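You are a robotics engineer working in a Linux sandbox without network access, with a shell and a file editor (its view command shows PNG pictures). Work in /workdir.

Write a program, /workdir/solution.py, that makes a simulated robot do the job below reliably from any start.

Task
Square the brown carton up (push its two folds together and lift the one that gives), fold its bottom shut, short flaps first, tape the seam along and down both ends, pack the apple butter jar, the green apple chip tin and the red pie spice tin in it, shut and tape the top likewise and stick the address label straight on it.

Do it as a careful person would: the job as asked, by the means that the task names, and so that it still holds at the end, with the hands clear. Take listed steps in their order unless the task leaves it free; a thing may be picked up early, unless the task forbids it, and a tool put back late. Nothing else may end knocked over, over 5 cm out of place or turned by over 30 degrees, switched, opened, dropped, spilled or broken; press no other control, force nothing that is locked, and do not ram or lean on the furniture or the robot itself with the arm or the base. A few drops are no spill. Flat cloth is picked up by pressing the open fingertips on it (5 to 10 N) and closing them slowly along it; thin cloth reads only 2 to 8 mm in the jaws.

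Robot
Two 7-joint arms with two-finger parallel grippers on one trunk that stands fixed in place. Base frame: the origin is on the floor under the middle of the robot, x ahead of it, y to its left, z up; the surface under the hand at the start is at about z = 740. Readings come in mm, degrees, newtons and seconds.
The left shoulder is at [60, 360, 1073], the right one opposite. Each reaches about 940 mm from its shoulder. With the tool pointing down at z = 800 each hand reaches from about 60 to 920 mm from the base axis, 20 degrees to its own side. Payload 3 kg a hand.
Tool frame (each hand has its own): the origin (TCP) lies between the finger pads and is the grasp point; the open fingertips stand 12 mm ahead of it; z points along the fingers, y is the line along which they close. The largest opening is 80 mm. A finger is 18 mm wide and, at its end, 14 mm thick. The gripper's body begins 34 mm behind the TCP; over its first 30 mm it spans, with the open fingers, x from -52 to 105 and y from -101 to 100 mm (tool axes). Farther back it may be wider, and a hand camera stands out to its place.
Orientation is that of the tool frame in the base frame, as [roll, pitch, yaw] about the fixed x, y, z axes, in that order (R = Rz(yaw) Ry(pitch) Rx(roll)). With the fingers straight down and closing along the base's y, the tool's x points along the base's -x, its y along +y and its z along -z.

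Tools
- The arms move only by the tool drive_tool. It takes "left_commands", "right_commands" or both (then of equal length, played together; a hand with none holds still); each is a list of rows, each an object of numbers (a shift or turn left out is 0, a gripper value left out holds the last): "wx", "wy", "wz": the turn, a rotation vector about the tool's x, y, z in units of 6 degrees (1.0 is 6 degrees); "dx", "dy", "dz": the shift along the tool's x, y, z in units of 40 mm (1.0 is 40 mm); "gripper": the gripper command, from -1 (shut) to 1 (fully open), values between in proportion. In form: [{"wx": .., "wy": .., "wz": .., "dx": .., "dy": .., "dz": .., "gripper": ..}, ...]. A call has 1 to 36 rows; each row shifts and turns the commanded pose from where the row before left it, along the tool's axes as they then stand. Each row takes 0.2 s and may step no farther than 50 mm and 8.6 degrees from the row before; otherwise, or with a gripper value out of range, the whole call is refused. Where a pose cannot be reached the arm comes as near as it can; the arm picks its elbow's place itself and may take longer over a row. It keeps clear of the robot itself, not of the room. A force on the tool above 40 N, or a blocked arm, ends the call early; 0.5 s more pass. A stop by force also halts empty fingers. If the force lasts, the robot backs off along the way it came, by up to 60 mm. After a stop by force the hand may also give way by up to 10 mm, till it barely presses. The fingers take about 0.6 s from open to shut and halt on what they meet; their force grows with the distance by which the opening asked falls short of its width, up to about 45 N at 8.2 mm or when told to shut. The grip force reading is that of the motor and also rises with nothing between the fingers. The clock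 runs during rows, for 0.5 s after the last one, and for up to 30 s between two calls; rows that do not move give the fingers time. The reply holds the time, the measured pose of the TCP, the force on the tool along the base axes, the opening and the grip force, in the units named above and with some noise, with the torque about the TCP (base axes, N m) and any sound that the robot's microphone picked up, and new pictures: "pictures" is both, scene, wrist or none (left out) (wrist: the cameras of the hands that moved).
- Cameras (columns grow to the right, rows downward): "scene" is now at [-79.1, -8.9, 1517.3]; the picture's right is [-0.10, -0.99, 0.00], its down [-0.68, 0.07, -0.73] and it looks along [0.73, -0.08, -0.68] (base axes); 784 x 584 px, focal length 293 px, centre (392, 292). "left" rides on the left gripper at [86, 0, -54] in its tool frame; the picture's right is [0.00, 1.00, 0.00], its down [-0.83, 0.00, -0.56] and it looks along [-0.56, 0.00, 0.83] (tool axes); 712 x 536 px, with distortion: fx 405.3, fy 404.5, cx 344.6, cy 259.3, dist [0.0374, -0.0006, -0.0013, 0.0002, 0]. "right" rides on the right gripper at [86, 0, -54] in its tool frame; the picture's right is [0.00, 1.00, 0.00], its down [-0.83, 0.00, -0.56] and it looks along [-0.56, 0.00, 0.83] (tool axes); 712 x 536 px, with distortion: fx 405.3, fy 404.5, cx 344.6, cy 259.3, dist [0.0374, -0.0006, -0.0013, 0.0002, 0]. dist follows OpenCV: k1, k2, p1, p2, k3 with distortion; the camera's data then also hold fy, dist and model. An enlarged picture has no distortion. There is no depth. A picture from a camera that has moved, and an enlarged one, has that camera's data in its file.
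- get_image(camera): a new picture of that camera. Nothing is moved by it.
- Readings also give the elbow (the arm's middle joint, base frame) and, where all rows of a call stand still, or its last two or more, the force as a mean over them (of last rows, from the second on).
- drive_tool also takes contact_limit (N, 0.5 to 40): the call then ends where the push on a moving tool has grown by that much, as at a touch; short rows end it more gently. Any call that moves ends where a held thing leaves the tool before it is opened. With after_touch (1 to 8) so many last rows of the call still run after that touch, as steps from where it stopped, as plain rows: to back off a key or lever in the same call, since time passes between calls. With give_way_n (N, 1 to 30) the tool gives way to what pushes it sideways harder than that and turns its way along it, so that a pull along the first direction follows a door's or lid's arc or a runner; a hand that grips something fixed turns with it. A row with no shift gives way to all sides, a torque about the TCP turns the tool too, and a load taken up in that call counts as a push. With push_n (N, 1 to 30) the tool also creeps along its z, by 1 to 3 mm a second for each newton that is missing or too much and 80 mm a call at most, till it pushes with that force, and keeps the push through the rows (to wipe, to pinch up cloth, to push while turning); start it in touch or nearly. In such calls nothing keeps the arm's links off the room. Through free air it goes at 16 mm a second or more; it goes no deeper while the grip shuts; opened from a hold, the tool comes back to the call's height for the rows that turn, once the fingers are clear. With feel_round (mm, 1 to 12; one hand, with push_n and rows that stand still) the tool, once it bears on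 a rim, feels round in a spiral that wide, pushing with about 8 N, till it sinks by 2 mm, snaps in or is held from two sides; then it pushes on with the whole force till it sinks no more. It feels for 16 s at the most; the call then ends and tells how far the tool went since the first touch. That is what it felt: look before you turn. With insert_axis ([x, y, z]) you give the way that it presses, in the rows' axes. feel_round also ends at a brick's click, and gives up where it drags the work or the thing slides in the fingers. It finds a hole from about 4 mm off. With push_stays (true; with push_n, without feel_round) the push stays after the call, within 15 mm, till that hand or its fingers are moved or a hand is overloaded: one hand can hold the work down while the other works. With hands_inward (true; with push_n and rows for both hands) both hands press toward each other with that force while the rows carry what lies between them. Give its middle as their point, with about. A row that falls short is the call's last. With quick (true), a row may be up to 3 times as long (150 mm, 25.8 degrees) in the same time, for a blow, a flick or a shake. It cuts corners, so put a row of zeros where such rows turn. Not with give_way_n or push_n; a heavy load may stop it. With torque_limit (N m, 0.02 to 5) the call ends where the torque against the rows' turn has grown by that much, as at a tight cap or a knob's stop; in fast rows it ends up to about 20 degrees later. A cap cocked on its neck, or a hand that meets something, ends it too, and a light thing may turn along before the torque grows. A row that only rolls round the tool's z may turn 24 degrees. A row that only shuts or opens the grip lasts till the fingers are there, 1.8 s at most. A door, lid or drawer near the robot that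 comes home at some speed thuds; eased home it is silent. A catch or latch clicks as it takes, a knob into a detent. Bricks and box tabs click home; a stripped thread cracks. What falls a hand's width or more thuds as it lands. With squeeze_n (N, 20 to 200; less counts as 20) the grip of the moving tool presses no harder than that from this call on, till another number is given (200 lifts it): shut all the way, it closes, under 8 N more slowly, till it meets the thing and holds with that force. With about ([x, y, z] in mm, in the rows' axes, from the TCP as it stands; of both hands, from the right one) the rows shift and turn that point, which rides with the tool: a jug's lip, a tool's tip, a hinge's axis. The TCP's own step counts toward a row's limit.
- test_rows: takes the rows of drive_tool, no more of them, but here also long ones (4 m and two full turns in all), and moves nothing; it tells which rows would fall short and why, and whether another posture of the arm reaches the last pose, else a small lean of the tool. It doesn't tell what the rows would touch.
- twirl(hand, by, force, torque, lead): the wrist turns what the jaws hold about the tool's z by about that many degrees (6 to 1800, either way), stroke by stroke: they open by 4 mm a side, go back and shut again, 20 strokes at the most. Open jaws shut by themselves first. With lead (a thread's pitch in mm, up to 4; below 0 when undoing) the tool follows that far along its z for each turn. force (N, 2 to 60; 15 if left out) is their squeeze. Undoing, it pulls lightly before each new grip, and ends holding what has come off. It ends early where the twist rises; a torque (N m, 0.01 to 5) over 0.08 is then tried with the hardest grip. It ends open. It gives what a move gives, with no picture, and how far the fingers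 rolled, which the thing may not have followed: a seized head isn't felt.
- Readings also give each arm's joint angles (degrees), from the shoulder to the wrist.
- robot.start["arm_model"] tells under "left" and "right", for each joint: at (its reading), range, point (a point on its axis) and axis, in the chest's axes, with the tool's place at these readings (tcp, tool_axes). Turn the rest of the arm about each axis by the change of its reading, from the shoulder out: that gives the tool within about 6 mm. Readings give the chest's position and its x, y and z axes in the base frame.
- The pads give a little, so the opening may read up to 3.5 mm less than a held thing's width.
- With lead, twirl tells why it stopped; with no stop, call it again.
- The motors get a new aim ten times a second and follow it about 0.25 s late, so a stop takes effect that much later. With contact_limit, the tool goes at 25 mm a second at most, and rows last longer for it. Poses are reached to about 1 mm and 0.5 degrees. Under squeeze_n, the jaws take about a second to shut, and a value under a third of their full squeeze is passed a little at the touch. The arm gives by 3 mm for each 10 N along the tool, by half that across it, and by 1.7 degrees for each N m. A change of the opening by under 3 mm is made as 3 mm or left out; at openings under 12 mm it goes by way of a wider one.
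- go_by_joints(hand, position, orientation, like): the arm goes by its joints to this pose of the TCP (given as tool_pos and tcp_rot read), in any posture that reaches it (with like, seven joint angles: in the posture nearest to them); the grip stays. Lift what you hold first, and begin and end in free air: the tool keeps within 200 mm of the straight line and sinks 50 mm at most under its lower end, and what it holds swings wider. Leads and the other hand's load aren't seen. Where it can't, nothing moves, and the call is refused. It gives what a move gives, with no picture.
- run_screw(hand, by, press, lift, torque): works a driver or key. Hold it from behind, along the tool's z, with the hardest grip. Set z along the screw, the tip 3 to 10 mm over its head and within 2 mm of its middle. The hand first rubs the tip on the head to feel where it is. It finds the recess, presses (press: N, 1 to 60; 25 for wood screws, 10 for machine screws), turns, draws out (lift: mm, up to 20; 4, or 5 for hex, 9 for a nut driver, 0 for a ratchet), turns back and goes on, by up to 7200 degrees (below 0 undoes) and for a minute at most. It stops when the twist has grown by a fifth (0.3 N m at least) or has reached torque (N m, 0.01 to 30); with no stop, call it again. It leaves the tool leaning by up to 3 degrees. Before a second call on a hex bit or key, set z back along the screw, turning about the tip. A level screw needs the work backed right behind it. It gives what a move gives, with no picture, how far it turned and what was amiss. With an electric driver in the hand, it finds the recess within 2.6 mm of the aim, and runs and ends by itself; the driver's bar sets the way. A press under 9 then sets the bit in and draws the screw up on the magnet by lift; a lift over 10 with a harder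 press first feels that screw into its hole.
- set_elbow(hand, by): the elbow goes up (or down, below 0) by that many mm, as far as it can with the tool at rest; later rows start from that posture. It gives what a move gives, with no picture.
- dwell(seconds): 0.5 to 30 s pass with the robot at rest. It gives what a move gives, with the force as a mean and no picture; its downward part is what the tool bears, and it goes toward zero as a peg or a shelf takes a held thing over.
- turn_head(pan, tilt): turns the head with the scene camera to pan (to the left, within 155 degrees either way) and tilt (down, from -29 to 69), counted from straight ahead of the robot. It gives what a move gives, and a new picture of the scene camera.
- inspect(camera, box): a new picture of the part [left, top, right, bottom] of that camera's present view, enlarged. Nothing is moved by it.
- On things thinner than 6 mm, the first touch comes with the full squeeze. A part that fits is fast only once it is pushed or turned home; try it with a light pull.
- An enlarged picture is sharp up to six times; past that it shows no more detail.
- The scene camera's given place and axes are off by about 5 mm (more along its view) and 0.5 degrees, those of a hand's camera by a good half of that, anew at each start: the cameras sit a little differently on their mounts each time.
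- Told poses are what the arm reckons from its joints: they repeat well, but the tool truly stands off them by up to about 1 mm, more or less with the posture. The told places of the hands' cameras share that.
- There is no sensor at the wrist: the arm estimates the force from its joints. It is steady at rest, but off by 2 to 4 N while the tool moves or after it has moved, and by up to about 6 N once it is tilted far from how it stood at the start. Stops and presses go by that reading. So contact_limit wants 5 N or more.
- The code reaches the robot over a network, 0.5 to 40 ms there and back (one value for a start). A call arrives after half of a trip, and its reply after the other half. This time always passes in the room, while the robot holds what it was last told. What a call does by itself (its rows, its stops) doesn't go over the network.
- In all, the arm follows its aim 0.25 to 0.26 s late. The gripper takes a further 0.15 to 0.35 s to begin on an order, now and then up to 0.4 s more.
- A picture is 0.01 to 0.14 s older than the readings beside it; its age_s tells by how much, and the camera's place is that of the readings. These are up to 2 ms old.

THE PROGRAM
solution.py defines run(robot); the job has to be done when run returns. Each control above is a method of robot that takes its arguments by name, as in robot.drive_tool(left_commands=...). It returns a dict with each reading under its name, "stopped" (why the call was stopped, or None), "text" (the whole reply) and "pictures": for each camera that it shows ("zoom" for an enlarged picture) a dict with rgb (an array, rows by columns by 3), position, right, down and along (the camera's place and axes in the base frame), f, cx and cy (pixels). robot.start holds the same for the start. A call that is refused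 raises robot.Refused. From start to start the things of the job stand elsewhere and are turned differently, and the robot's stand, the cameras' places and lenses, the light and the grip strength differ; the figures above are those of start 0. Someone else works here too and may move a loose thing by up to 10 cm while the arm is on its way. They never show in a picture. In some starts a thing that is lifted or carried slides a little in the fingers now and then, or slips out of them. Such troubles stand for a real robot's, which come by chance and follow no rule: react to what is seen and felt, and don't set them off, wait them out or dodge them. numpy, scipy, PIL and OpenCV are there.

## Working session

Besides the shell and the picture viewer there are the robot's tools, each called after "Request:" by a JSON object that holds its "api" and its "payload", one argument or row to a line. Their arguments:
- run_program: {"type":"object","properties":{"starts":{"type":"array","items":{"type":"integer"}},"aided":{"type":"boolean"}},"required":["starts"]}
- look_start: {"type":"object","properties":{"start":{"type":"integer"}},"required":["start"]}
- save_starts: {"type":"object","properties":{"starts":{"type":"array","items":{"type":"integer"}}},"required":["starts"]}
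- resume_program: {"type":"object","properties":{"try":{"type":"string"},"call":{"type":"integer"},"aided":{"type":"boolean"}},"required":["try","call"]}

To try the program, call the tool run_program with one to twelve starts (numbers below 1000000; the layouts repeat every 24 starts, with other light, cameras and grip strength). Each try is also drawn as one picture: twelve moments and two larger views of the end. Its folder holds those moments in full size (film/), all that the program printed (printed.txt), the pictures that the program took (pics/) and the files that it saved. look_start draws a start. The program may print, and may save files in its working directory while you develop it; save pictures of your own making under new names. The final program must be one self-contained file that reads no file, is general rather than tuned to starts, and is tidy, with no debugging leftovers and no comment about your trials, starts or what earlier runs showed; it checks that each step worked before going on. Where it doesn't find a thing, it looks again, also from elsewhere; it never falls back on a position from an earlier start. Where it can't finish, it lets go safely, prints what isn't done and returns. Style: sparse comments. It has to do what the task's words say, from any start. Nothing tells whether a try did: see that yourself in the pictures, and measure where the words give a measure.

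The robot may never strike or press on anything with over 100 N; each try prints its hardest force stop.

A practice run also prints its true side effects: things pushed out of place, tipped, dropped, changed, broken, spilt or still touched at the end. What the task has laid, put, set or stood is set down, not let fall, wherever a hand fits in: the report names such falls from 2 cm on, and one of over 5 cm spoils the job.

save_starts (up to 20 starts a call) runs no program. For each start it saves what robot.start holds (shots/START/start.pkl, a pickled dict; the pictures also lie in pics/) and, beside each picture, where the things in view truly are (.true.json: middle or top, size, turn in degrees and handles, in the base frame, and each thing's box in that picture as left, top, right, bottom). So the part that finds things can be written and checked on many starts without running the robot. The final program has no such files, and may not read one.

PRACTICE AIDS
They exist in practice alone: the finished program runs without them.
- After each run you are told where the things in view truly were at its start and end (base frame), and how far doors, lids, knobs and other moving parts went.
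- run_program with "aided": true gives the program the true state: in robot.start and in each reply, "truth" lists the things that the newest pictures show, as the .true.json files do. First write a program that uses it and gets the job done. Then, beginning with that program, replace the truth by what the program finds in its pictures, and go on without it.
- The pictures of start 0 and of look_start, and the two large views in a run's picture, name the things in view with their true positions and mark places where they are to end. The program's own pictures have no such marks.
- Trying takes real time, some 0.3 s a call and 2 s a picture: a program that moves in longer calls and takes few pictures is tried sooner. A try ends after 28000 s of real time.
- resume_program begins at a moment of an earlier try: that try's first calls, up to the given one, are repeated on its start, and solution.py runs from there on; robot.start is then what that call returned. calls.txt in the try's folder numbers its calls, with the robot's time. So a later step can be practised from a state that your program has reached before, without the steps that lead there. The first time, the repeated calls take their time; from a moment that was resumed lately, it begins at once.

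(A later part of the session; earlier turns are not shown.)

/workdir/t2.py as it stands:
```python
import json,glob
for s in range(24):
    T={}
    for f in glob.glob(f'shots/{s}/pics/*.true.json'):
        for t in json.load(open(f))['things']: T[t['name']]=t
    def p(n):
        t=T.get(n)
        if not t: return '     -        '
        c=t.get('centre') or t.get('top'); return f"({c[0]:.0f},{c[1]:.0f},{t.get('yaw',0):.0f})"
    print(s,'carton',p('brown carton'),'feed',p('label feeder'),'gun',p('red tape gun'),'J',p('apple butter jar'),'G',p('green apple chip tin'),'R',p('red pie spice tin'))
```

```bash
cd /workdir/dev; cat dbg.py; cat s1.py; cat s2.py
```

```text
np.set_printoptions(precision=1, suppress=True, linewidth=200)
def st(A, tag='', hands=HANDS):
    r = A.last
    s = f"[{r['time_s']:.1f}] {tag}"
    for h in hands:
        s += f" |{h[0]} p" + ','.join(f'{v:.1f}' for v in r[h+'_tool_pos']) + ' F' + ','.join(f'{v:.1f}' for v in r[h+'_force']) + f" o{r[h+'_opening']:.0f} g{r[h+'_grasp_force']:.0f}"
    if r['stopped']: s += f" STOP {r['stopped']}"
    extra = [l for l in r['text'].split('\n') if not l.startswith(('time_s','left_','right_','left joints','right joints','chest','head','stops so far','stopped in','hardest'))]
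    print(s, *[x[:150] for x in extra])
def truth(r):
    return {t['name']: t for t in r.get('truth', [])}
def look_pose(campos, target, up):
    """tool pose whose camera sits at campos and looks at target; up = picture up"""
    a = unit(target - campos); d = -unit(up - np.dot(up, a) * a); r = np.cross(d, a)
    C = np.column_stack([r, d, a])
    Ct = np.column_stack([[0, 1, 0], unit([-.828, 0, -.561]), unit([-.561, 0, .828])])
    R = C @ Ct.T
    return pose(campos - R @ V(86, 0, -54), R)
def save(name, img):
    cv2.imwrite(name, np.ascontiguousarray(img[..., ::-1]))
def proj(p, P):
    d = np.array(P, float) - p['position']; z = d @ p['along']
    return p['cx'] + p['f'] * (d @ p['right']) / z, p['cy'] + p['f'] * (d @ p['down']) / z
def zoom(A, P, s, name=None, cam='scene'):
    p = A.scene if cam == 'scene' else A.robot.get_image(camera=cam)['pictures'][cam]
    u, v = proj(p, P)
    z = A.robot.inspect(camera=cam, box=[u - s, v - s * .745, u + s, v + s * .745])
    if name: save(name + '.png', z['pictures']['zoom']['rgb'])
    return z
SEEN = {}
def angles(A, pic='scene'):
    r = A.robot.get_image(camera=pic)
    t = truth(r); SEEN.update(t)
    s = ' '.join(f"{n[13:].replace(' flap','').replace('bottom','B').replace('top','T')}={v['now']}" for n, v in sorted(t.items()) if 'now' in v and (abs(v['now']) > 0.9) and 'back wall' not in n and not (abs(v['now'] - 90) < .5 and 'top' not in n))
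    c = t.get('brown carton')
    print('    ', s, c and (c['centre'], c['yaw'], c['tilt']))
    return t
def mean_force(A, tag='', hands=HANDS):
    A.call('dwell', seconds=.5); st(A, tag, hands)

_move = Arms.move
def _logged(self, *a, **k):
    r = _move(self, *a, **k)
    if r['stopped'] and 'contact_limit' not in k: st(self); raise SystemExit('stopped')
    elif 'short' in r['text'] or 'reach' in r['text']: print('   !! text:', [l for l in r['text'].split('\n') if 'short' in l or 'reach' in l][0][:200])
    return r
Arms.move = _logged

def peek(A, h, campos, target, name, up=Z):
    A.go(h, look_pose(campos, target, up), wait=2)
    p = A.robot.get_image(camera=h)['pictures'][h]; save(name + '.png', p['rgb']); return p

LIKE = {'left': [-1, -25, -12, 147, -6, 58, -8], 'right': [-4, -25, -9, 147, -5, 57, -9]}
def home(A, h):
    A.call('go_by_joints', hand=h, position=list(HOME[h][:3, 3]), orientation=[180, 0, 180], like=LIKE[h]); A.sync(h)

TABLE = 740
def sin(d): return math.sin(math.radians(d))
def cos(d): return math.cos(math.radians(d))
def head(az): return V(cos(az), sin(az), 0)
def flat(p, z=TABLE): return V(p[0], p[1], z)
def down(az): return aim(-Z, head(az))
HOME = {'left': pose(V(450, 450, 1050), down(180)), 'right': pose(V(450, -450, 1050), down(180))}

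def park(A, p, height, q):
    z = TABLE + height - 18
    T, U = pose(flat(p, z), down(180)), pose(flat(q, z + 1), down(180))
    A.go('left', [shifted(T, 120 * Z), shifted(T, 40 * Z)], grip=80)
    A.go('left', T, step=15)
    A.move(grip={'left': 0}, wait=2)
    A.go('left', [shifted(T, 100 * Z), shifted(U, 100 * Z), shifted(U, 15 * Z)], step=30)
    A.go('left', U, step=5)
    A.move(grip={'left': 80}, wait=1)
    A.go('left', shifted(U, 120 * Z))

def drag(A, m, yaw, m2, yaw2):
    T = pose(flat(m, 751 + 12), down(yaw - 90))
    A.go('left', [shifted(T, 120 * Z), shifted(T, 10 * Z)], grip=80)
    A.go('left', shifted(T, -6 * Z), step=4)
    A.move(left=[], wait=4, push_n=12); st(A, 'pressed', ['left'])
    A.aimed['left'] = A.pose('left'); z = A.aimed['left'][2, 3]
    A.go('left', [A.aimed['left']] * 3 + [pose(flat(m2, z), down(yaw2 - 90))], step=12, turn=4, push_n=12); st(A, 'dragged', ['left'])
    mean_force(A, 'after', ['left'])
    A.aimed['left'] = A.pose('left')
    A.go('left', shifted(A.aimed['left'], 120 * Z), wait=2); A.sync('left')

def square(A, c, e):
    f = np.cross(Z, e)
    G = 36
    def ltip(u, z, tilt=0):
        R = aim(rot(f, -tilt) @ -Z, -e)
        return pose(c + u * e + z * Z - R @ V(-9, 0, 12), R)
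    def rtip(u, z, tilt=20, side=-1):
        R = aim(rot(f, tilt) @ -Z, -f)
        return pose(c + u * e + z * Z - R @ V(0, side * G / 2, 12), R)
    def where(h, tip):
        p = at(A.pose(h), tip) - c
        return p @ e, p[2]
    A.move(ltip(-114, 130), rtip(254, 130), grip={'left': 45, 'right': G})
    A.move(ltip(-114, 15), rtip(254, 20), step=30)
    A.move(ltip(-114, 1.5), rtip(254, 6), step=6, wait=2)
    f0 = (A.force('left') - A.force('right')) @ -e / 2
    s = 12
    for _ in range(8):
        A.move(ltip(-114 + s, 1.5), rtip(254 - s, 6), step=3, wait=2)
        F = (A.force('left') - A.force('right')) @ -e / 2 - f0
        if F > 30: break
        s += min(8, (33 - F) * .42)
    ul, ur = where('left', V(-9, 0, 12))[0], where('right', V(0, -G / 2, 12))[0]
    give = ((-114 + s) - ul + ur - (254 - s)) / 2
    def pair(w, pre, tau=0, tl=0):
        L = ltip(ul + 140 * (1 - cos(w)) - 4 * sin(w) + 200 * (1 - cos(tau)) + pre, 1.5 + 200 * sin(tau), tl)
        R = rtip(ur - pre, max(6, 140 * sin(w) - 1))
        return L, R
    def follow(legs, **kw):
        P = [pair(*l) for l in legs]
        A.move([p[0] for p in P], [p[1] for p in P], **kw)
    follow([(6, give), (10, give), (14, give * .8), (20, give * .45)], step=5)
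    follow([(30, 4), (40, 2), (48, 1), (54, 1, 2, 14), (62, 1, 4, 27), (72, 0, 7, 38), (80, 0, 7, 40), (88, 0, 7, 40)], step=7, turn=4); st(A, 'open'); angles(A)
    A.move(right=[A.aimed['right']] * 4 + [shifted(A.aimed['right'], -15 * e)], step=4, push_n=17, push_stays=True)
    L = A.aimed['left']
    A.move(left=[shifted(L, -15 * e), shifted(L, -45 * e + 20 * Z)], step=8)
    A.move(left=[shifted(L, -110 * e + 130 * Z), HOME['left']])
    A.move(right=shifted(A.aimed['right'], -25 * e), step=5, push_n=14); st(A, 'pushed', ['right']); angles(A)
    u, z = where('right', V(0, G / 2, 12))
    u0 = u - 140 * cos(104)
    def top(p, z0, tilt): return rtip(u0 + 140 * cos(p), 140 * sin(p) + z0, tilt, 1)
    A.move(right=[top(p, z0, t) for p, z0, t in ((110, 5, 14), (117, 4, 8), (125, 4, 4), (133, 4, 4))], step=7)
    A.move(right=[], wait=8, push_n=9, push_stays=True); st(A, 'stop', ['right']); angles(A)
    A.call('dwell', seconds=15)
    u, z = where('right', V(0, G / 2, 12)); print(u, z)
    u0, z0 = u - 140 * cos(135), z - 140 * sin(135)
    A.move(right=[top(p, z0 - 2, 4) for p in (128, 120, 112, 105, 97, 90)] + [top(90, z0 + 12, 4)], step=7); angles(A)
    A.move(right=[top(90, z0 + 90, 4), HOME['right']], wait=2); A.sync()

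def stand_up(A, c, e, to, az):
    f = np.cross(Z, e)
    hinge = c - 51 * f + 145 * Z
    R = aim(cos(20) * f - sin(20) * Z, -e)
    T = pose(hinge - 47 * R[:, 2], R)
    A.go('left', [shifted(T, -70 * R[:, 2] + 70 * Z), shifted(T, -55 * R[:, 2])], grip=78)
    A.go('left', T, step=15)
    A.move(grip={'left': 0}, wait=3); st(A, 'pinched', ['left']); angles(A)
    U = pose(flat(to + 72 * head(az), TABLE + 219), down(az + 90))
    mid = pose(flat(c, TABLE + 290), down(90))
    A.go('left', [shifted(T, 50 * Z), between(shifted(T, 130 * Z), mid, .5), mid, shifted(U, 60 * Z)], step=25, turn=6); st(A, 'hang', ['left']); angles(A)
    zoom(A, U[:3, 3] - 100 * Z, 110, 'q0')
    A.go('left', U, step=8, wait=2); st(A, 'down', ['left']); angles(A)

def touching(R, point, n, half=14):
    """Pose with axes R whose fingertips touch, at point, a face with the outward normal n."""
    s = np.clip(R.T @ -n / .2, -1, 1)
    return pose(point - R @ V(9 * s[0], half * s[1], 12), R)

def true_box(A, up=1):
    t = angles(A); c = t['brown carton']
    phi = (SEEN.get('brown carton left wall') or SEEN.get('brown carton right wall'))['now']
    return flat(V(*c['centre']) + 72 * head(c['yaw'] + up * phi)), c['yaw']

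def fold_short(A, h, c, az, H, most=108):
    s = 1 if h == 'left' else -1
    inward, side = s * head(az), s * head(az + 90)
    hinge = flat(c, H - 4) - 102 * inward + 27 * side
    def edge(th, dz):
        lean = 0 if h == 'left' else np.interp(th, [0, 20, 65], [20, 20, 0])
        R = aim(-cos(lean) * Z - sin(lean) * side, side)
        return pose(hinge + (70 * sin(th) - 4) * inward + (70 * cos(th) + 1.75 * sin(th) + dz) * Z - R @ V(9, 0, 12) + 9 * side, R)
    A.go(h, [edge(0, 80), edge(0, 10)], grip=0)
    A.go(h, edge(0, -3), step=7, wait=1)
    def arc(a0, a1, n): return [edge(x, -np.interp(x, [0, 30], [3, 1])) for x in np.linspace(a0, a1, n)]
    A.go(h, arc(5, 30, 6), step=6); st(A, '30', [h]); angles(A)
    A.go(h, arc(40, most, 8), step=10, wait=3); st(A, 'folded', [h]); angles(A)
    A.go(h, [edge(x, 2) for x in np.linspace(most, 50, 5)] + [edge(50, 15)], step=14)
    A.go(h, [edge(50, 110), HOME[h]])

def long_pose(c, az, H, s, th, dz):
    i = -s * head(az + 90)
    tilt = np.interp(th, [0, 50], [28, 42])
    R = aim(sin(tilt) * i - cos(tilt) * Z, -i)
    d, n = sin(th) * i + cos(th) * Z, -cos(th) * i + sin(th) * Z
    edge = flat(c, H) - 72 * i + 70 * d + 1.75 * n
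    sunk = 9 * max(0, sin(th + tilt - 90))
    return pose(edge + sunk * n + dz * Z - 12 * R[:, 2], R)

def fold_long(A, c, az, H, th0=-4):
    b = head(az + 90)
    def hold(z): return pose(flat(c, H - 4 + z + 12) + 33 * b, down(az + 90))
    def arc(s, a0, a1, n): return [long_pose(c, az, H, s, x, -np.interp(x, [0, 30], [3, 1])) for x in np.linspace(a0, a1, n)]
    R0 = long_pose(c, az, H, -1, th0, 10)
    A.move([hold(150), hold(55)], [shifted(R0, 80 * Z - 60 * b), shifted(R0, 10 * Z)], grip={'left': 80, 'right': 0})
    A.go('left', hold(1), step=8, wait=1); st(A, 'holding short'); angles(A)
    A.go('right', arc(-1, th0, th0, 1), step=7, wait=2); st(A, 'r0')
    A.go('right', arc(-1, th0 + 5, 35, 8), step=7); st(A, 'r30'); t = angles(A)
    
    A.go('left', [hold(30), shifted(hold(90), 4 * b), shifted(hold(170), 60 * b), HOME['left']], step=30); angles(A)
    A.go('right', arc(-1, 45, 91, 6), step=9, wait=3); st(A, 'r90'); angles(A)
    A.go('right', [long_pose(c, az, H, -1, x, 3) for x in np.linspace(90, 35, 5)] + [shifted(long_pose(c, az, H, -1, 35, 60), -40 * b), HOME['right']], step=25)
    c, az = true_box(A, 1 if H > 900 else -1); az = az if H > 900 else az - 180
    L0 = long_pose(c, az, H, 1, th0, 10)
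    A.go('left', [shifted(L0, 80 * Z), L0], grip=0)
    A.go('left', arc(1, th0, th0, 1), step=7, wait=1)
    A.go('left', arc(1, th0 + 5, 30, 7) + arc(1, 40, 91, 6), step=9, wait=3); st(A, 'l90'); angles(A)
    A.go('left', [long_pose(c, az, H, 1, x, 3) for x in np.linspace(90, 35, 5)] + [long_pose(c, az, H, 1, 35, 40)], step=14)

def hold_flaps(A, c, az, H, a=-75):
    def hold(z): return pose(flat(c, H + 2 + z + 12) + a * head(az), down(az + 180))
    A.go('left', [hold(110), hold(60)], grip=70)
    A.go('left', hold(0), step=8, wait=2); st(A, 'flat', ['left']); angles(A)
    A.go('left', hold(-3), step=8, wait=2); st(A, 'flat', ['left']); angles(A)

def gun_frame(t):
    return pose(V(*t['centre']), rot(Z, t['yaw']))

GRIP = pose(V(-40, -17, 0), aim(-Z, -X))
def take_gun(A, G):
    T = G @ GRIP
    A.go('right', [shifted(T, 130 * Z), shifted(T, 50 * Z)], grip=50)
    A.go('right', T, step=12, wait=1); st(A, 'at gun', ['right'])
    A.move(grip={'right': 0}, wait=3); st(A, 'gripped', ['right'])
    A.go('right', shifted(T, 120 * Z), step=15, wait=2); st(A, 'lifted', ['right'])
```

```bash
cd /workdir/dev; cat s3.py; cat r.py; cat r_full.py; cat ../kin.py; cat ../t3.py; cat ../tools.py
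```

```text
ROLLER = V(141.5, -50.5, -1)
def gun_at(c, az, a, z, lean):
    s = head(az)
    u, v = -cos(lean) * Z - sin(lean) * s, cos(lean) * s - sin(lean) * Z
    R = np.column_stack([u, v, np.cross(u, v)])
    return pose(flat(c, z) + a * s - R @ ROLLER, R)

def tip(A, c, az, size, grip, roll, shift):
    """Turns the carton a quarter over, its top going away. grip: (along, up) from the middle of its foot."""
    s, b = head(az), head(az + 90)
    ahead, up = size / 2 - grip[0], grip[1]
    def hands(legs, off):
        return [[pose(flat(c, TABLE + z) + (grip[0] + shift * t) * s + side * (85.5 + off) * b, rot(b, phi + roll) @ aim(-side * b, Z))
                 for phi, z, t in legs] for side in (1, -1)]
    way = [(phi, up * cos(phi) + ahead * sin(phi) + 14, phi / 90) for phi in range(0, 91, 10)]
    A.move(*hands([(0, max(up + 60, 200), 0)], 50), grip={'left': 44, 'right': 44})
    A.move(*hands([(0, up, 0)], 12), step=25)
    A.move(*hands([(0, up, 0)], -4), step=5, wait=2); st(A, 'squeezed'); angles(A)
    A.move(*hands(way, -4), step=15, turn=6); st(A, 'over'); angles(A); zoom(A, flat(c, 900), 110, f'q{size:.0f}')
    A.move(*hands([(90, ahead - 1, 1)], -4), step=4, wait=1); st(A, 'down'); angles(A)
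    A.move(*hands([(90, ahead - 1, 1)], 10), step=5)
    A.move(*hands([(90, ahead + 40, 1)], 25))

def flip(A, c, az):
    s = head(az)
    tip(A, c, az, 207.5, (-45, 135), -45, 95)
    # now on its end: taped face 40 beyond the grip
    face = 50 + 39.75
    tip(A, c + (face - 87) * s, az, 174, (87 - 86, 125), -80, -(face - 86) + 21.25)
    A.move(*[[shifted(A.aimed[h], 130 * Z), HOME[h]] for h in HANDS])

def spread(A, c, az, H=844):
    def arc(s, th, r=48, off=0, up=0):
        i = -s * head(az + 90)
        d, n = sin(th) * i + cos(th) * Z, cos(th) * i - sin(th) * Z
        R = aim(sin(20) * i - cos(20) * Z, -i)
        return touching(R, flat(c, H + up) - 72 * i + r * d + (1.75 + off) * n, n, 0)
    A.move(*[[arc(s, 0, 48, -30, 120), arc(s, 0, 48, 16, 50)] for s in (1, -1)], grip={'left': 60, 'right': 60})
    A.move(*[[arc(s, 0, 48, 16)] + [arc(s, x) for x in np.linspace(-10, -100, 7)] for s in (1, -1)], step=10, wait=2); st(A, 'spread'); angles(A)
    A.move(*[[arc(s, -70, 48), arc(s, -45, 48, 5), arc(s, -45, 48, 5, 100), HOME[h]] for h, s in zip(HANDS, (1, -1))], step=30); angles(A)

def pack(A, name, height, c, az, a, tilt):
    s = head(az)
    def hand(q, z): return pose(flat(q, z), aim(-cos(tilt) * Z - sin(tilt) * s, -s))
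    turn = 0 if tilt < 20 else 75
    for _ in range(3):
        p = V(*SEEN[name]['centre'])
        T = turned(hand(p, TABLE + height), p, Z, turn)
        A.go('left', [shifted(T, 130 * Z), shifted(T, 30 * Z)], grip=80, wait=1)
        angles(A, 'left'); q = V(*SEEN[name]['centre'])
        if np.linalg.norm(q - p) > 3:
            print('moved', p, q); A.go('left', shifted(T, 130 * Z)); continue
        A.go('left', T, step=15)
        A.move(grip={'left': 0}, wait=2)
        if A.opening('left') > 30: break
        A.go('left', shifted(T, 130 * Z), grip=80); angles(A, 'left')
    z = 851 - 37 * cos(tilt) + 22 * abs(sin(tilt))
    U = hand(c + a * s, z)
    A.go('left', shifted(T, 200 * Z), step=25, wait=3); st(A, 'lifted', ['left']); w = A.opening('left')
    A.go('left', [shifted(U, 180 * Z), shifted(U, 60 * Z)], step=25)
    A.go('left', shifted(U, -5 * Z), step=8, wait=2); st(A, f'in want {z:.0f}', ['left']); t = angles(A, 'left'); print(t.get(name))
    A.move(grip={'left': w + 12}, wait=2)
    A.go('left', shifted(U, 180 * Z), step=25); print(angles(A, 'left').get(name))

def erect(A, c, az, H, start, most):
    def arc(s, th, off=0, up=0):
        i = -s * head(az + 90)
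        d, n = sin(th) * i + cos(th) * Z, -cos(th) * i + sin(th) * Z
        R = aim(sin(22) * i - cos(22) * Z, -i)
        return pose(flat(c, H + up) - (72 + off) * i + 52 * d + 1.75 * n - R @ V(-9, 0, 12), R)
    A.move(*[[arc(s, start, 35, 100), arc(s, start, 35)] for s in (1, -1)], grip={'left': 60, 'right': 60}, step=30)
    for m in most:
        A.move(*[[arc(s, x) for x in np.linspace(start, m, 6)] for s in (1, -1)], step=12, wait=2); st(A, 'erect'); angles(A)
        A.move(*[[arc(s, m - 45)] for s in (1, -1)], step=15, wait=2); angles(A)
        start = m - 45
    A.move(*[[arc(s, start, 20, 100), HOME[h]] for h, s in zip(HANDS, (1, -1))], step=30); angles(A)

GR = pose(V(-40, -17, 4), aim(V(sin(17), 0, -cos(17)), -X))
def slide_gun(A, G, d):
    T = G @ pose(V(-45, -17, 13), aim(-Z, -X))
    A.go('right', [shifted(T, 130 * Z), shifted(T, 40 * Z)], grip=50)
    A.go('right', T, step=12, wait=1); st(A, 'at gun', ['right'])
    A.move(grip={'right': 0}, wait=1)
    A.go('right', [shifted(T, 1.5 * Z), shifted(T, d + 1.5 * Z), shifted(T, d)], step=12, wait=1); st(A, 'slid', ['right'])
    A.move(grip={'right': 50}, wait=1)
    A.go('right', shifted(T, d + 40 * Z))
    return shifted(G, d)

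def take_gun(A, G):
    T = G @ GR
    A.go('right', shifted(T, 40 * Z), grip=50)
    A.go('right', T, step=12, wait=2); st(A, 'at gun', ['right']); print(A.last['right_torque'], angles(A, 'right').get('red tape gun'))
    A.move(grip={'right': 0}, wait=2); st(A, 'gripped', ['right'])
    A.go('right', shifted(T, 120 * Z), step=15, wait=2); st(A, 'lifted', ['right'])
    t = angles(A, 'right').get('red tape gun') or angles(A).get('red tape gun'); print(t, (A.pose('right') @ inv(GR))[:3, 3])
    return T

def tape(A, c, az, H):
    top = H + 1.75
    s, b = head(az), head(az + 90)
    def P(a, z, l=15): return gun_at(c, az, a, z, l) @ GR
    A.go('right', [shifted(A.aimed['right'], 200 * Z), P(150, top + 65)], step=30, turn=6)
    A.go('right', P(135, top - 55), step=20, wait=2); st(A, 'beside', ['right']); t = angles(A).get('red tape gun'); print(t, (A.pose('right') @ inv(GR))[:3, 3])
    A.go('right', P(111, top - 55), step=5, wait=2); st(A, 'wall')
    A.go('right', [P(111, top - 20)] + [P(103.75 + 8 * cos(x), top + 10 * sin(x)) for x in (0, 30, 60, 90)], step=6)
    A.go('right', P(20, top + 10), step=8, wait=1); st(A, 'top')
    L = A.aimed['left']
    R = aim(-sin(45) * b - cos(45) * Z, b)
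    def side(z): return touching(R, flat(c, top + z) + 48 * b + 10 * s, Z, 0)
    A.go('left', shifted(L, 25 * Z), step=8)
    A.go('left', [shifted(L, 40 * Z + 60 * b - 20 * s), shifted(L, 60 * Z + 160 * b - 20 * s), shifted(side(60), 110 * b), side(25)], grip=60)
    A.go('left', side(-4), step=8, wait=2); st(A, 'side hold'); print(A.last['left_elbow'])
    A.go('right', P(-100, top + 10), step=10)
    A.go('right', [P(-103.75 - 9 * sin(x), top + 10 * cos(x), 15 - x * 73 / 90) for x in np.linspace(0, 90, 7)], step=12, turn=5); st(A, 'corner')
    A.go('right', P(-112.5, top - 73, -58), step=8, wait=1); st(A, 'down'); print(A.last['right_joint angles'])
    A.go('right', P(-113.5, top - 73, -35), turn=3, wait=2); st(A, 'cut')
    A.go('right', [P(-135, top - 68, -35), P(-135, top + 40, -15)], step=15, turn=4); st(A, 'off')
    L = A.aimed['left']
    A.go('left', [shifted(L, 30 * Z), shifted(L, 80 * Z + 80 * b), HOME['left']])
    A.go('right', P(-60, top + 90, 5), step=30, turn=6)

def put_gun(A, T):
    A.go('right', [shifted(T, 300 * Z), shifted(T, 20 * Z)], step=30, turn=6)
    A.go('right', shifted(T, 1 * Z), step=5, wait=2); st(A, 'down', ['right'])
    A.move(grip={'right': 50}, wait=1)
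    A.go('right', [shifted(T, 100 * Z), HOME['right']])
def run(robot):
    A = Arms(robot)
    A.scene = robot.get_image(camera='scene')['pictures']['scene']
    A.aimed['left'] = shifted(A.aimed['left'], -4 * Z)
    H = 844
    G = pose(V(732, -375, 769), rot(Z, 10))
    G = slide_gun(A, G, -50 * G[:3, 1]); print(G[:3, 3])
    T = take_gun(A, G)
    c, yaw = true_box(A, -1); az = yaw - 180
    tape(A, c, az, H)
    put_gun(A, T)
    home(A, 'left'); home(A, 'right')
    c, yaw = true_box(A, -1); az = yaw - 180
    zoom(A, flat(c, 830), 55, 'q0')
    s = head(az)
    A.move(right=HOME['right'])
def run(robot):
    A = Arms(robot)
    A.move(HOME['left'], HOME['right'])
    A.scene = robot.get_image(camera='scene')['pictures']['scene']
    t = angles(A)
    park(A, t['red pie spice tin']['centre'], 55, V(800, 510, 0))
    park(A, t['apple butter jar']['centre'], 66, V(700, 560, 0))
    c = V(*t['brown carton']['centre']); yaw = t['brown carton']['yaw']
    drag(A, c + 70 * head(yaw), yaw, V(610, -180 + 135 + 170, 0), -90)
    A.move(HOME['left'])
    t = angles(A)['brown carton']
    square(A, flat(t['centre']), head(t['yaw']))
    angles(A)
    zoom(A, V(610, 50, 800), 90, 'q2')
import sys, pickle
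sys.path.insert(0,'/workdir/dev')
from base import *
M=pickle.load(open('/workdir/shots/0/start.pkl','rb'))['arm_model']
def rod(a,t):
    K=np.array([[0,-a[2],a[1]],[a[2],0,-a[0]],[-a[1],a[0],0]]); return np.eye(3)+math.sin(t)*K+(1-math.cos(t))*K@K
class Kin:
    def __init__(s,h):
        m=M[h]; s.at=V(*m['at']); s.lo,s.hi=np.array(m['range']).T; s.p=np.array(m['point'])+V(0,0,1073); s.a=[unit(a) for a in m['axis']]
        R=np.array(m['tool_axes']).T; s.T=pose(V(*m['tcp'])+V(0,0,1073),Rot.from_matrix(R).as_matrix())
    def fk(s,q):
        R=np.eye(3); t=np.zeros(3); P=[];Ax=[]
        for i in range(7):
            P.append(R@s.p[i]+t); Ax.append(R@s.a[i])
            Ri=rod(s.a[i],math.radians(q[i]-s.at[i])); t=R@(s.p[i]-Ri@s.p[i])+t; R=R@Ri
        return pose(t,R)@s.T,np.array(P),np.array(Ax)
    def ik(s,T,q0,n=80,margin=4):
        q=np.array(q0,float); mid=(s.lo+s.hi)/2; half=(s.hi-s.lo)/2
        for k in range(n):
            F,P,Ax=s.fk(q); e=np.r_[T[:3,3]-F[:3,3],300*Rot.from_matrix(T[:3,:3]@F[:3,:3].T).as_rotvec()]
            if np.linalg.norm(e)<.3 and k>8: break
            J=np.vstack([np.cross(Ax,F[:3,3]-P).T,300*Ax.T])*math.pi/180
            x=(q-mid)/half; W=np.diag(1/(1+30*x**10))
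            Jp=W@J.T@np.linalg.inv(J@W@J.T+.02*np.eye(6))
            dq=Jp@e+(np.eye(7)-Jp@J)@(-4*x**5*(k<n-15))
            dq*=min(1,15/np.abs(dq).max()); q=np.clip(q+dq,s.lo+margin,s.hi-margin)
        F,P,_=s.fk(q)
        d,a=gap(F,T)
        return q,d+5*a,P
    def path(s,Ts,q=None,show=True,tag=''):
        q=s.at.copy() if q is None else q; cur=s.fk(q)[0]
        for i,T in enumerate(Ts):
            d,a=gap(cur,T); n=int(max(d/80,a/20))+1
            for k in range(1,n+1): q,err,P=s.ik(between(cur,T,k/n),q)
            cur=T
            if show: print(tag,i,'q',np.round(q).astype(int),'err %.0f'%err,'margin %.0f'%np.minimum(q-s.lo,s.hi-q).min(),'reach %.0f'%np.linalg.norm(P[4]-P[0]),'elbow',P[3].astype(int),'wrist',P[4].astype(int))
        return q
K={h:Kin(h) for h in HANDS}
import sys; sys.path.insert(0,'/workdir')
from kin import *
exec(open('dev/s1.py').read()); exec(open('dev/s3.py').read())
LIKE = {'left': [-1, -25, -12, 147, -6, 58, -8], 'right': [-4, -25, -9, 147, -5, 57, -9]}
def run(h,Ts,q=None):
    k=K[h]; q=V(*LIKE[h]) if q is None else q; cur=k.fk(q)[0]; out=[]
    for T in Ts:
        d,a=gap(cur,T); n=int(max(d/100,a/25))+1
        for i in range(1,n+1): q,err,P=k.ik(between(cur,T,i/n),q,n=30)
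        cur=T; out.append((q.copy(),err,np.linalg.norm(P[4]-P[0]),P[3]))
    return out
if __name__=='__main__':
  for x in (590,660):
    for az in (-5,-15,-30,-50,-70):
        for y in (-20,50,120,200):
            c=V(x,y,740); s=''
            for top in (915,846):
                def P(a,z,l=15): return gun_at(c,az,a,z,l)@GR
                o=run('right',[pose(V(620,-450,1100),GR[:3,:3]),P(130,top+65),P(125,top-55),P(104,top+10),P(-100,top+10),P(-110,top+5,-25),P(-112,top-73,-58)])
                s+=' | reach %3.0f q5 %4.0f %4.0f %4.0f q6 %3.0f %3.0f %3.0f err %2.0f'%(max(v[2] for v in o),o[2][0][4],o[4][0][4],o[6][0][4],o[2][0][5],o[4][0][5],o[6][0][5],max(v[1] for v in o))
            print(x,az,y,s,flush=True)
import json, numpy as np, cv2, glob, os
def load(path):
    j=json.load(open(path[:-4]+'.json'))
    for k in ('position','right','down','along','dist'):
        if k in j: j[k]=np.array(j[k],float)
    j['rgb']=cv2.imread(path)[...,::-1].copy()
    return j
def project(p,P):
    d=np.asarray(P,float)-p['position']; z=d@p['along']; x=d@p['right']/z; y=d@p['down']/z
    if 'dist' in p:
        k1,k2,p1,p2,k3=p['dist']; r2=x*x+y*y; s=1+k1*r2+k2*r2*r2+k3*r2**3
        x,y=x*s+2*p1*x*y+p2*(r2+2*x*x), y*s+p1*(r2+2*y*y)+2*p2*x*y
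    return np.stack([p['cx']+p['f']*x,p['cy']+p.get('fy',p['f'])*y],-1)
def ray(p,uv):
    uv=np.asarray(uv,float)
    x=(uv[...,0]-p['cx'])/p['f']; y=(uv[...,1]-p['cy'])/p.get('fy',p['f'])
    if 'dist' in p:
        k1,k2,p1,p2,k3=p['dist']; x0,y0=x,y
        for _ in range(6):
            r2=x*x+y*y; s=1+k1*r2+k2*r2*r2+k3*r2**3
            x,y=(x0-2*p1*x*y-p2*(r2+2*x*x))/s,(y0-p1*(r2+2*y*y)-2*p2*x*y)/s
    return x[...,None]*p['right']+y[...,None]*p['down']+p['along']
def onz(p,uv,z):
    d=ray(p,uv); return p['position']+d*((z-p['position'][2])/d[...,2])[...,None]
def tri(obs):
    A=np.zeros((3,3)); b=np.zeros(3)
    for p,uv in obs:
        d=ray(p,uv); d/=np.linalg.norm(d); M=np.eye(3)-np.outer(d,d); A+=M; b+=M@p['position']
    P=np.linalg.solve(A,b)
    return P,[np.linalg.norm(project(p,P)-uv) for p,uv in obs]
def ortho(p,O,u,v,ur,vr,s,grid=10):
    U,Vv=np.meshgrid(np.arange(ur[0],ur[1],1/s),np.arange(vr[1],vr[0],-1/s))
    P=np.asarray(O,float)+U[...,None]*np.asarray(u)+Vv[...,None]*np.asarray(v)
    m=project(p,P).astype(np.float32)
    im=cv2.remap(p['rgb'],m[...,0],m[...,1],cv2.INTER_CUBIC).copy()
    if grid:
        o=im.copy()
        for a in range(int(np.ceil(ur[0]/grid))*grid,ur[1],grid):
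            x=int((a-ur[0])*s); cv2.line(o,(x,0),(x,im.shape[0]),(0,255,255),1)
            if a%(2*grid)==0: cv2.putText(im,str(a),(x+1,10),0,.35,(255,255,0)); cv2.putText(o,str(a),(x+1,10),0,.35,(255,255,0))
        for a in range(int(np.ceil(vr[0]/grid))*grid,vr[1],grid):
            y=int((vr[1]-a)*s); cv2.line(o,(0,y),(im.shape[1],y),(0,255,255),1)
            if a%(2*grid)==0: cv2.putText(im,str(a),(1,y-1),0,.35,(255,255,0)); cv2.putText(o,str(a),(1,y-1),0,.35,(255,255,0))
        im=cv2.addWeighted(im,.78,o,.22,0)
    return im
def save(n,im): cv2.imwrite(n,np.ascontiguousarray(im[...,::-1]))
```

```bash
cd /workdir; ls runs; ls runs/037_start3 runs/037_start3/film runs/037_start3/pics | head -80; tail -5 runs/037_start3/calls.txt; python3 t2.py
```

```text
003_start2
004_start3
005_start3
006_start22
007_start22
008_start22
009_start22
010_start22
011_start22
012_start22
013_start3
014_start3
015_start3
016_start3
017_start3
018_start3
019_start3
020_start3
021_start3
022_start3
023_start3
024_start3
025_start3
026_start3
027_start3
028_start3
029_start3
030_start3
031_start3
032_start3
033_start3
034_start3
035_start3
036_start0
036_start1
036_start2
036_start4
036_start5
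036_start9
037_start3
runs/037_start3:
calls.txt
film
film.png
pics
printed.txt
q0.png
solution.py

runs/037_start3/film:
00_448s.png
01_474s.png
02_499s.png
03_526s.png
04_547s.png
05_547s.png
06_547s.png
07_564s.png
08_573s.png
09_605s.png
10_626s.png
11_626s.png

runs/037_start3/pics:
386_scene.json
386_scene.png
387_scene.json
387_scene.png
396_right.json
396_right.png
399_right.json
399_right.png
400_scene.json
400_scene.png
403_scene.json
403_scene.png
424_scene.json
424_scene.png
425_zoom.json
425_zoom.png
364 621.3 s go_by_joints
365 625.5 s go_by_joints
366 625.5 s get_image
367 625.6 s inspect
368 626.3 s drive_tool
0 carton (646,-33,-85) feed (650,-362,-71) gun      -         J (726,272,1) G (732,158,-71) R (810,46,113)
1 carton (730,-40,-90) feed (676,-390,-90) gun      -         J (653,194,-56) G (687,276,80) R (719,100,-21)
2 carton (658,51,-65) feed (698,-269,-77) gun      -         J (588,221,-140) G (638,328,119) R (732,236,157)
3 carton (680,110,-90) feed (626,-240,-90) gun (729,-376,10) J (656,328,-22) G (789,412,-95) R (800,318,-48)
4 carton (699,-10,-98) feed (672,-314,-94) gun      -         J (664,163,157) G (726,317,114) R (747,179,-142)
5 carton      -         feed (626,-240,-90) gun      -         J (683,303,45) G (787,392,-169) R (829,176,45)
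6 carton (648,80,-72) feed (566,-266,-107) gun (722,-434,-12) J (591,297,178) G (807,351,-105) R (728,383,83)
7 carton (697,163,-79) feed (605,-166,-86) gun      -         J (721,322,-121) G (851,395,-155) R (554,312,-173)
8 carton (676,35,-95) feed (730,-290,-91) gun      -         J (713,202,-156) G (920,117,140) R (721,314,102)
9 carton (608,5,-96) feed (355,-338,-113) gun (539,-530,4) J (306,-37,36) G (480,324,-75) R (359,152,-9)
10 carton (628,76,-72) feed (713,-274,-108) gun      -         J (694,417,-8) G (684,279,80) R (550,255,-96)
11 carton (587,50,-84) feed (619,-271,-93) gun (724,-464,13) J (793,208,122) G (754,305,105) R (669,246,-88)
12 carton (638,-40,-92) feed (644,-362,-117) gun      -         J (512,133,94) G (830,49,-126) R (670,158,-140)
13 carton (658,21,-103) feed (652,-307,-109) gun      -         J (680,214,-89) G (592,303,-70) R (771,303,-12)
14 carton (629,117,-88) feed (567,-217,-95) gun      -         J (591,453,-112) G (558,290,-75) R (730,287,134)
15 carton (666,-47,-100) feed (618,-381,-98) gun      -         J (575,115,104) G (836,120,-22) R (704,114,-105)
16 carton (711,101,-84) feed (725,-251,-91) gun      -         J (846,228,-155) G (938,204,-84) R (683,299,-57)
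17 carton (636,-3,-76) feed (600,-328,-79) gun (713,-513,7) J (648,185,-136) G (756,235,78) R (729,315,129)
18 carton (653,60,-101) feed (592,-325,-101) gun      -         J (633,248,1) G (718,233,-60) R (753,317,108)
19 carton (669,-2,-99) feed (698,-326,-75) gun (702,-503,-11) J (646,189,-124) G (734,291,37) R (800,183,-45)
20 carton (708,52,-86) feed (799,-274,-71) gun (777,-448,-3) J (609,210,110) G (803,371,-131) R (904,62,-176)
21 carton (723,56,-106) feed (729,-266,-115) gun      -         J (641,225,57) G (636,363,-135) R (826,273,46)
22 carton (587,181,-88) feed (746,-194,-84) gun      -         J (789,324,128) G (836,224,150) R (604,394,114)
23 carton (709,43,-78) feed (658,-300,-89) gun      -         J (865,303,65) G (765,343,-168) R (555,189,-149)
```

View /workdir/start0/pics/000_scene.png

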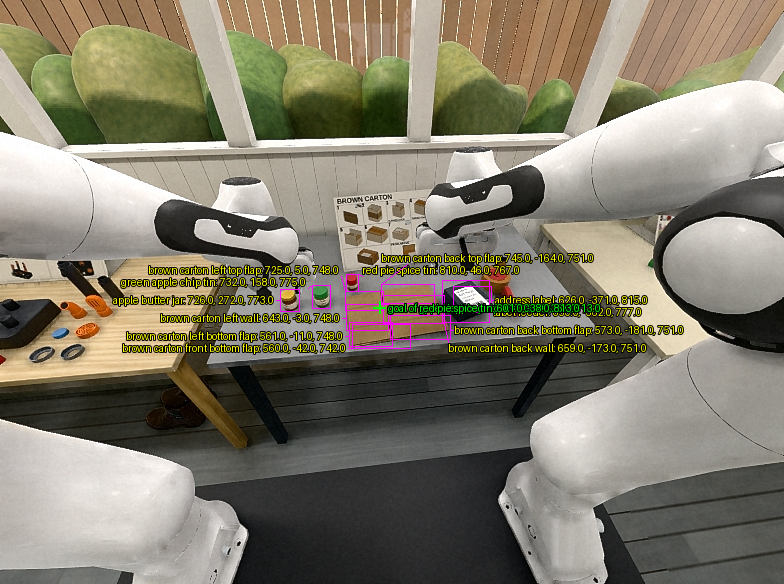

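```bash
cd /workdir; ls runs/036_start0/pics runs/036_start0; cat dev/survey.py; cat shots/3/pics/000_scene.true.json | head -c 5000
```

```text
runs/036_start0:
calls.txt
film
film.png
pics
printed.txt
solution.py
truth.json

runs/036_start0/pics:
000_left.json
000_left.png
000_right.json
000_right.png
000_scene.json
000_scene.png
002_scene.json
002_scene.png
003_zoom.json
003_zoom.png
004_zoom.json
004_zoom.png
005_zoom.json
005_zoom.png
006_left.json
006_left.png
007_right.json
007_right.png
009_left.json
009_left.png
012_left.json
012_left.png
014_left.json
014_left.png
015_right.json
015_right.png
017_left.json
017_left.png
018_right.json
018_right.png
import json
def run(robot):
    A = Arms(robot)
    T = {}
    def keep(r):
        T.update(truth(r)); return r
    keep(robot.start)
    A.move(HOME['left'], HOME['right'], wait=1)
    keep(A.call('turn_head', pan=0, tilt=45))
    A.scene = A.last['pictures']['scene']
    for y in (400, 0, -400): keep(zoom(A, V(720, y, 740), 110))
    for h in HANDS: keep(robot.get_image(camera=h))
    def over(p, z, back, az=180): return pose(flat(p, z - 54) + (back - 86) * head(az), down(az))
    def P(n): return V(*(T[n].get('centre') or T[n]['top']))
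    c = (P('brown carton') + P('brown carton back wall')) / 2 if 'brown carton back wall' in T else P('brown carton')
    g = (P('red tape gun') + P('label feeder')) / 2
    A.move(over(c, 1090, 170), pose(V(450, -500, 1050), down(180)), wait=1); keep(robot.get_image(camera='left'))
    A.move(over(c, 1050, 150, 110), wait=1); keep(robot.get_image(camera='left'))
    m = np.mean([P(n) for n in ('apple butter jar', 'green apple chip tin', 'red pie spice tin')], 0)
    A.move(over(m, 1060, 160), over(g, 1060, 150), wait=1)
    for h in HANDS: keep(robot.get_image(camera=h))
    A.move(over(P('green apple chip tin'), 950, 90), over(P('label feeder'), 1000, 130), wait=1)
    for h in HANDS: keep(robot.get_image(camera=h))
    json.dump(T, open('truth.json', 'w'))
{"time_s": 0.0, "things": [{"name": "brown carton", "centre": [680.0, 110.0, 742.0], "size": [200.0, 101.0, 4.0], "yaw": -90.0, "tilt": 0, "foot_top_z": [740.0, 743.0]}, {"name": "apple butter jar", "centre": [656.0, 328.0, 773.0], "size": [52.0, 52.0, 66.0], "yaw": -22.0, "tilt": 0, "foot_top_z": [740.0, 806.0], "box": [291, 284, 314, 314]}, {"name": "brown carton inside", "top": [635.0, 110.0, 813.0], "size": [188.0, 128.0], "yaw": -90.0}, {"name": "green apple chip tin", "centre": [789.0, 412.0, 775.0], "size": [54.0, 54.0, 70.0], "yaw": -95.0, "tilt": 0, "foot_top_z": [740.0, 810.0], "box": [275, 250, 298, 280]}, {"name": "red pie spice tin", "centre": [800.0, 318.0, 767.0], "size": [44.0, 44.0, 55.0], "yaw": -48.0, "tilt": 0, "foot_top_z": [740.0, 795.0], "box": [311, 255, 327, 278]}, {"name": "address label", "centre": [600.0, -240.0, 815.0], "size": [76.0, 114.0, 0.0], "yaw": -90.0, "tilt": 0, "foot_top_z": [814.0, 816.0], "box": [507, 302, 546, 339]}, {"name": "label feeder", "centre": [626.0, -240.0, 777.0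], "size": [120.0, 118.0, 75.0], "yaw": -90.0, "tilt": 0, "foot_top_z": [740.0, 815.0], "box": [492, 294, 552, 349]}, {"name": "brown carton right bottom flap", "centre": [598.0, -60.0, 744.0], "handles": [[570.0, -38.0, 743.0]], "moves": "turns", "axis": [0.0, 1.0, -0.03], "pivot": [633.0, -60.0, 744.0], "now": -0.0, "shut_open": [90.0, 0.0]}, {"name": "brown carton back bottom flap", "centre": [594.0, -30.0, 751.0], "handles": [[566.0, -62.0, 751.0]], "moves": "turns", "axis": [0.0, -1.0, 0.0], "pivot": [629.0, -30.0, 751.0], "now": 0.0, "shut_open": [90.0, 0.0], "box": [396, 319, 475, 347]}, {"name": "brown carton right wall", "centre": [680.0, -60.0, 744.0], "moves": "turns", "axis": [-1.0, 0.0, 0.0], "pivot": [680.0, 10.0, 743.0], "now": 2.0, "shut_open": [90.0, 0.0]}, {"name": "brown carton back wall", "centre": [680.0, -30.0, 751.0], "moves": "turns", "axis": [-1.0, 0.0, 0.0], "pivot": [680.0, -130.0, 749.0], "now": 178.0, "shut_open": [90.0, 0.0], "box": [397, 292, 475, 326]}, {"name": "brown carton right top flap", "centre": [762.0, -60.0, 744.0], "handles": [[790.0, -60.0, 744.0]], "moves": "turns", "axis": [0.0, -1.0, 0.03], "pivot": [727.0, -60.0, 744.0], "now": -0.0, "shut_open": [90.0, 0.0]}, {"name": "brown carton back top flap", "centre": [766.0, -30.0, 751.0], "handles": [[794.0, -30.0, 751.0]], "moves": "turns", "axis": [0.0, 1.0, 0.0], "pivot": [731.0, -30.0, 751.0], "now": 0.0, "shut_open": [90.0, 0.0], "box": [402, 276, 472, 297]}, {"name": "red tape gun", "centre": [729.0, -376.0, 769.0], "size": [307.0, 125.0, 58.0], "yaw": 10.0, "tilt": 0, "foot_top_z": [740.0, 798.0], "handles": [[640.0, -409.0, 769.0]], "box": [535, 256, 603, 348]}, {"name": "brown carton front bottom flap", "centre": [594.0, 110.0, 742.0], "handles": [[566.0, 142.0, 742.0]], "moves":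 "turns", "axis": [0.0, 1.0, 0.0], "pivot": [629.0, 110.0, 742.0], "now": 0.0, "shut_open": [90.0, 0.0], "box": [341, 321, 418, 345]}, {"name": "brown carton left bottom flap", "centre": [598.0, 140.0, 748.0], "handles": [[570.0, 118.0, 749.0]], "moves": "turns", "axis": [0.0, -1.0, 0.03], "pivot": [633.0, 140.0, 748.0], "now": 0.0, "shut_open": [90.0, 0.0], "box": [341, 315, 396, 339]}]}
```

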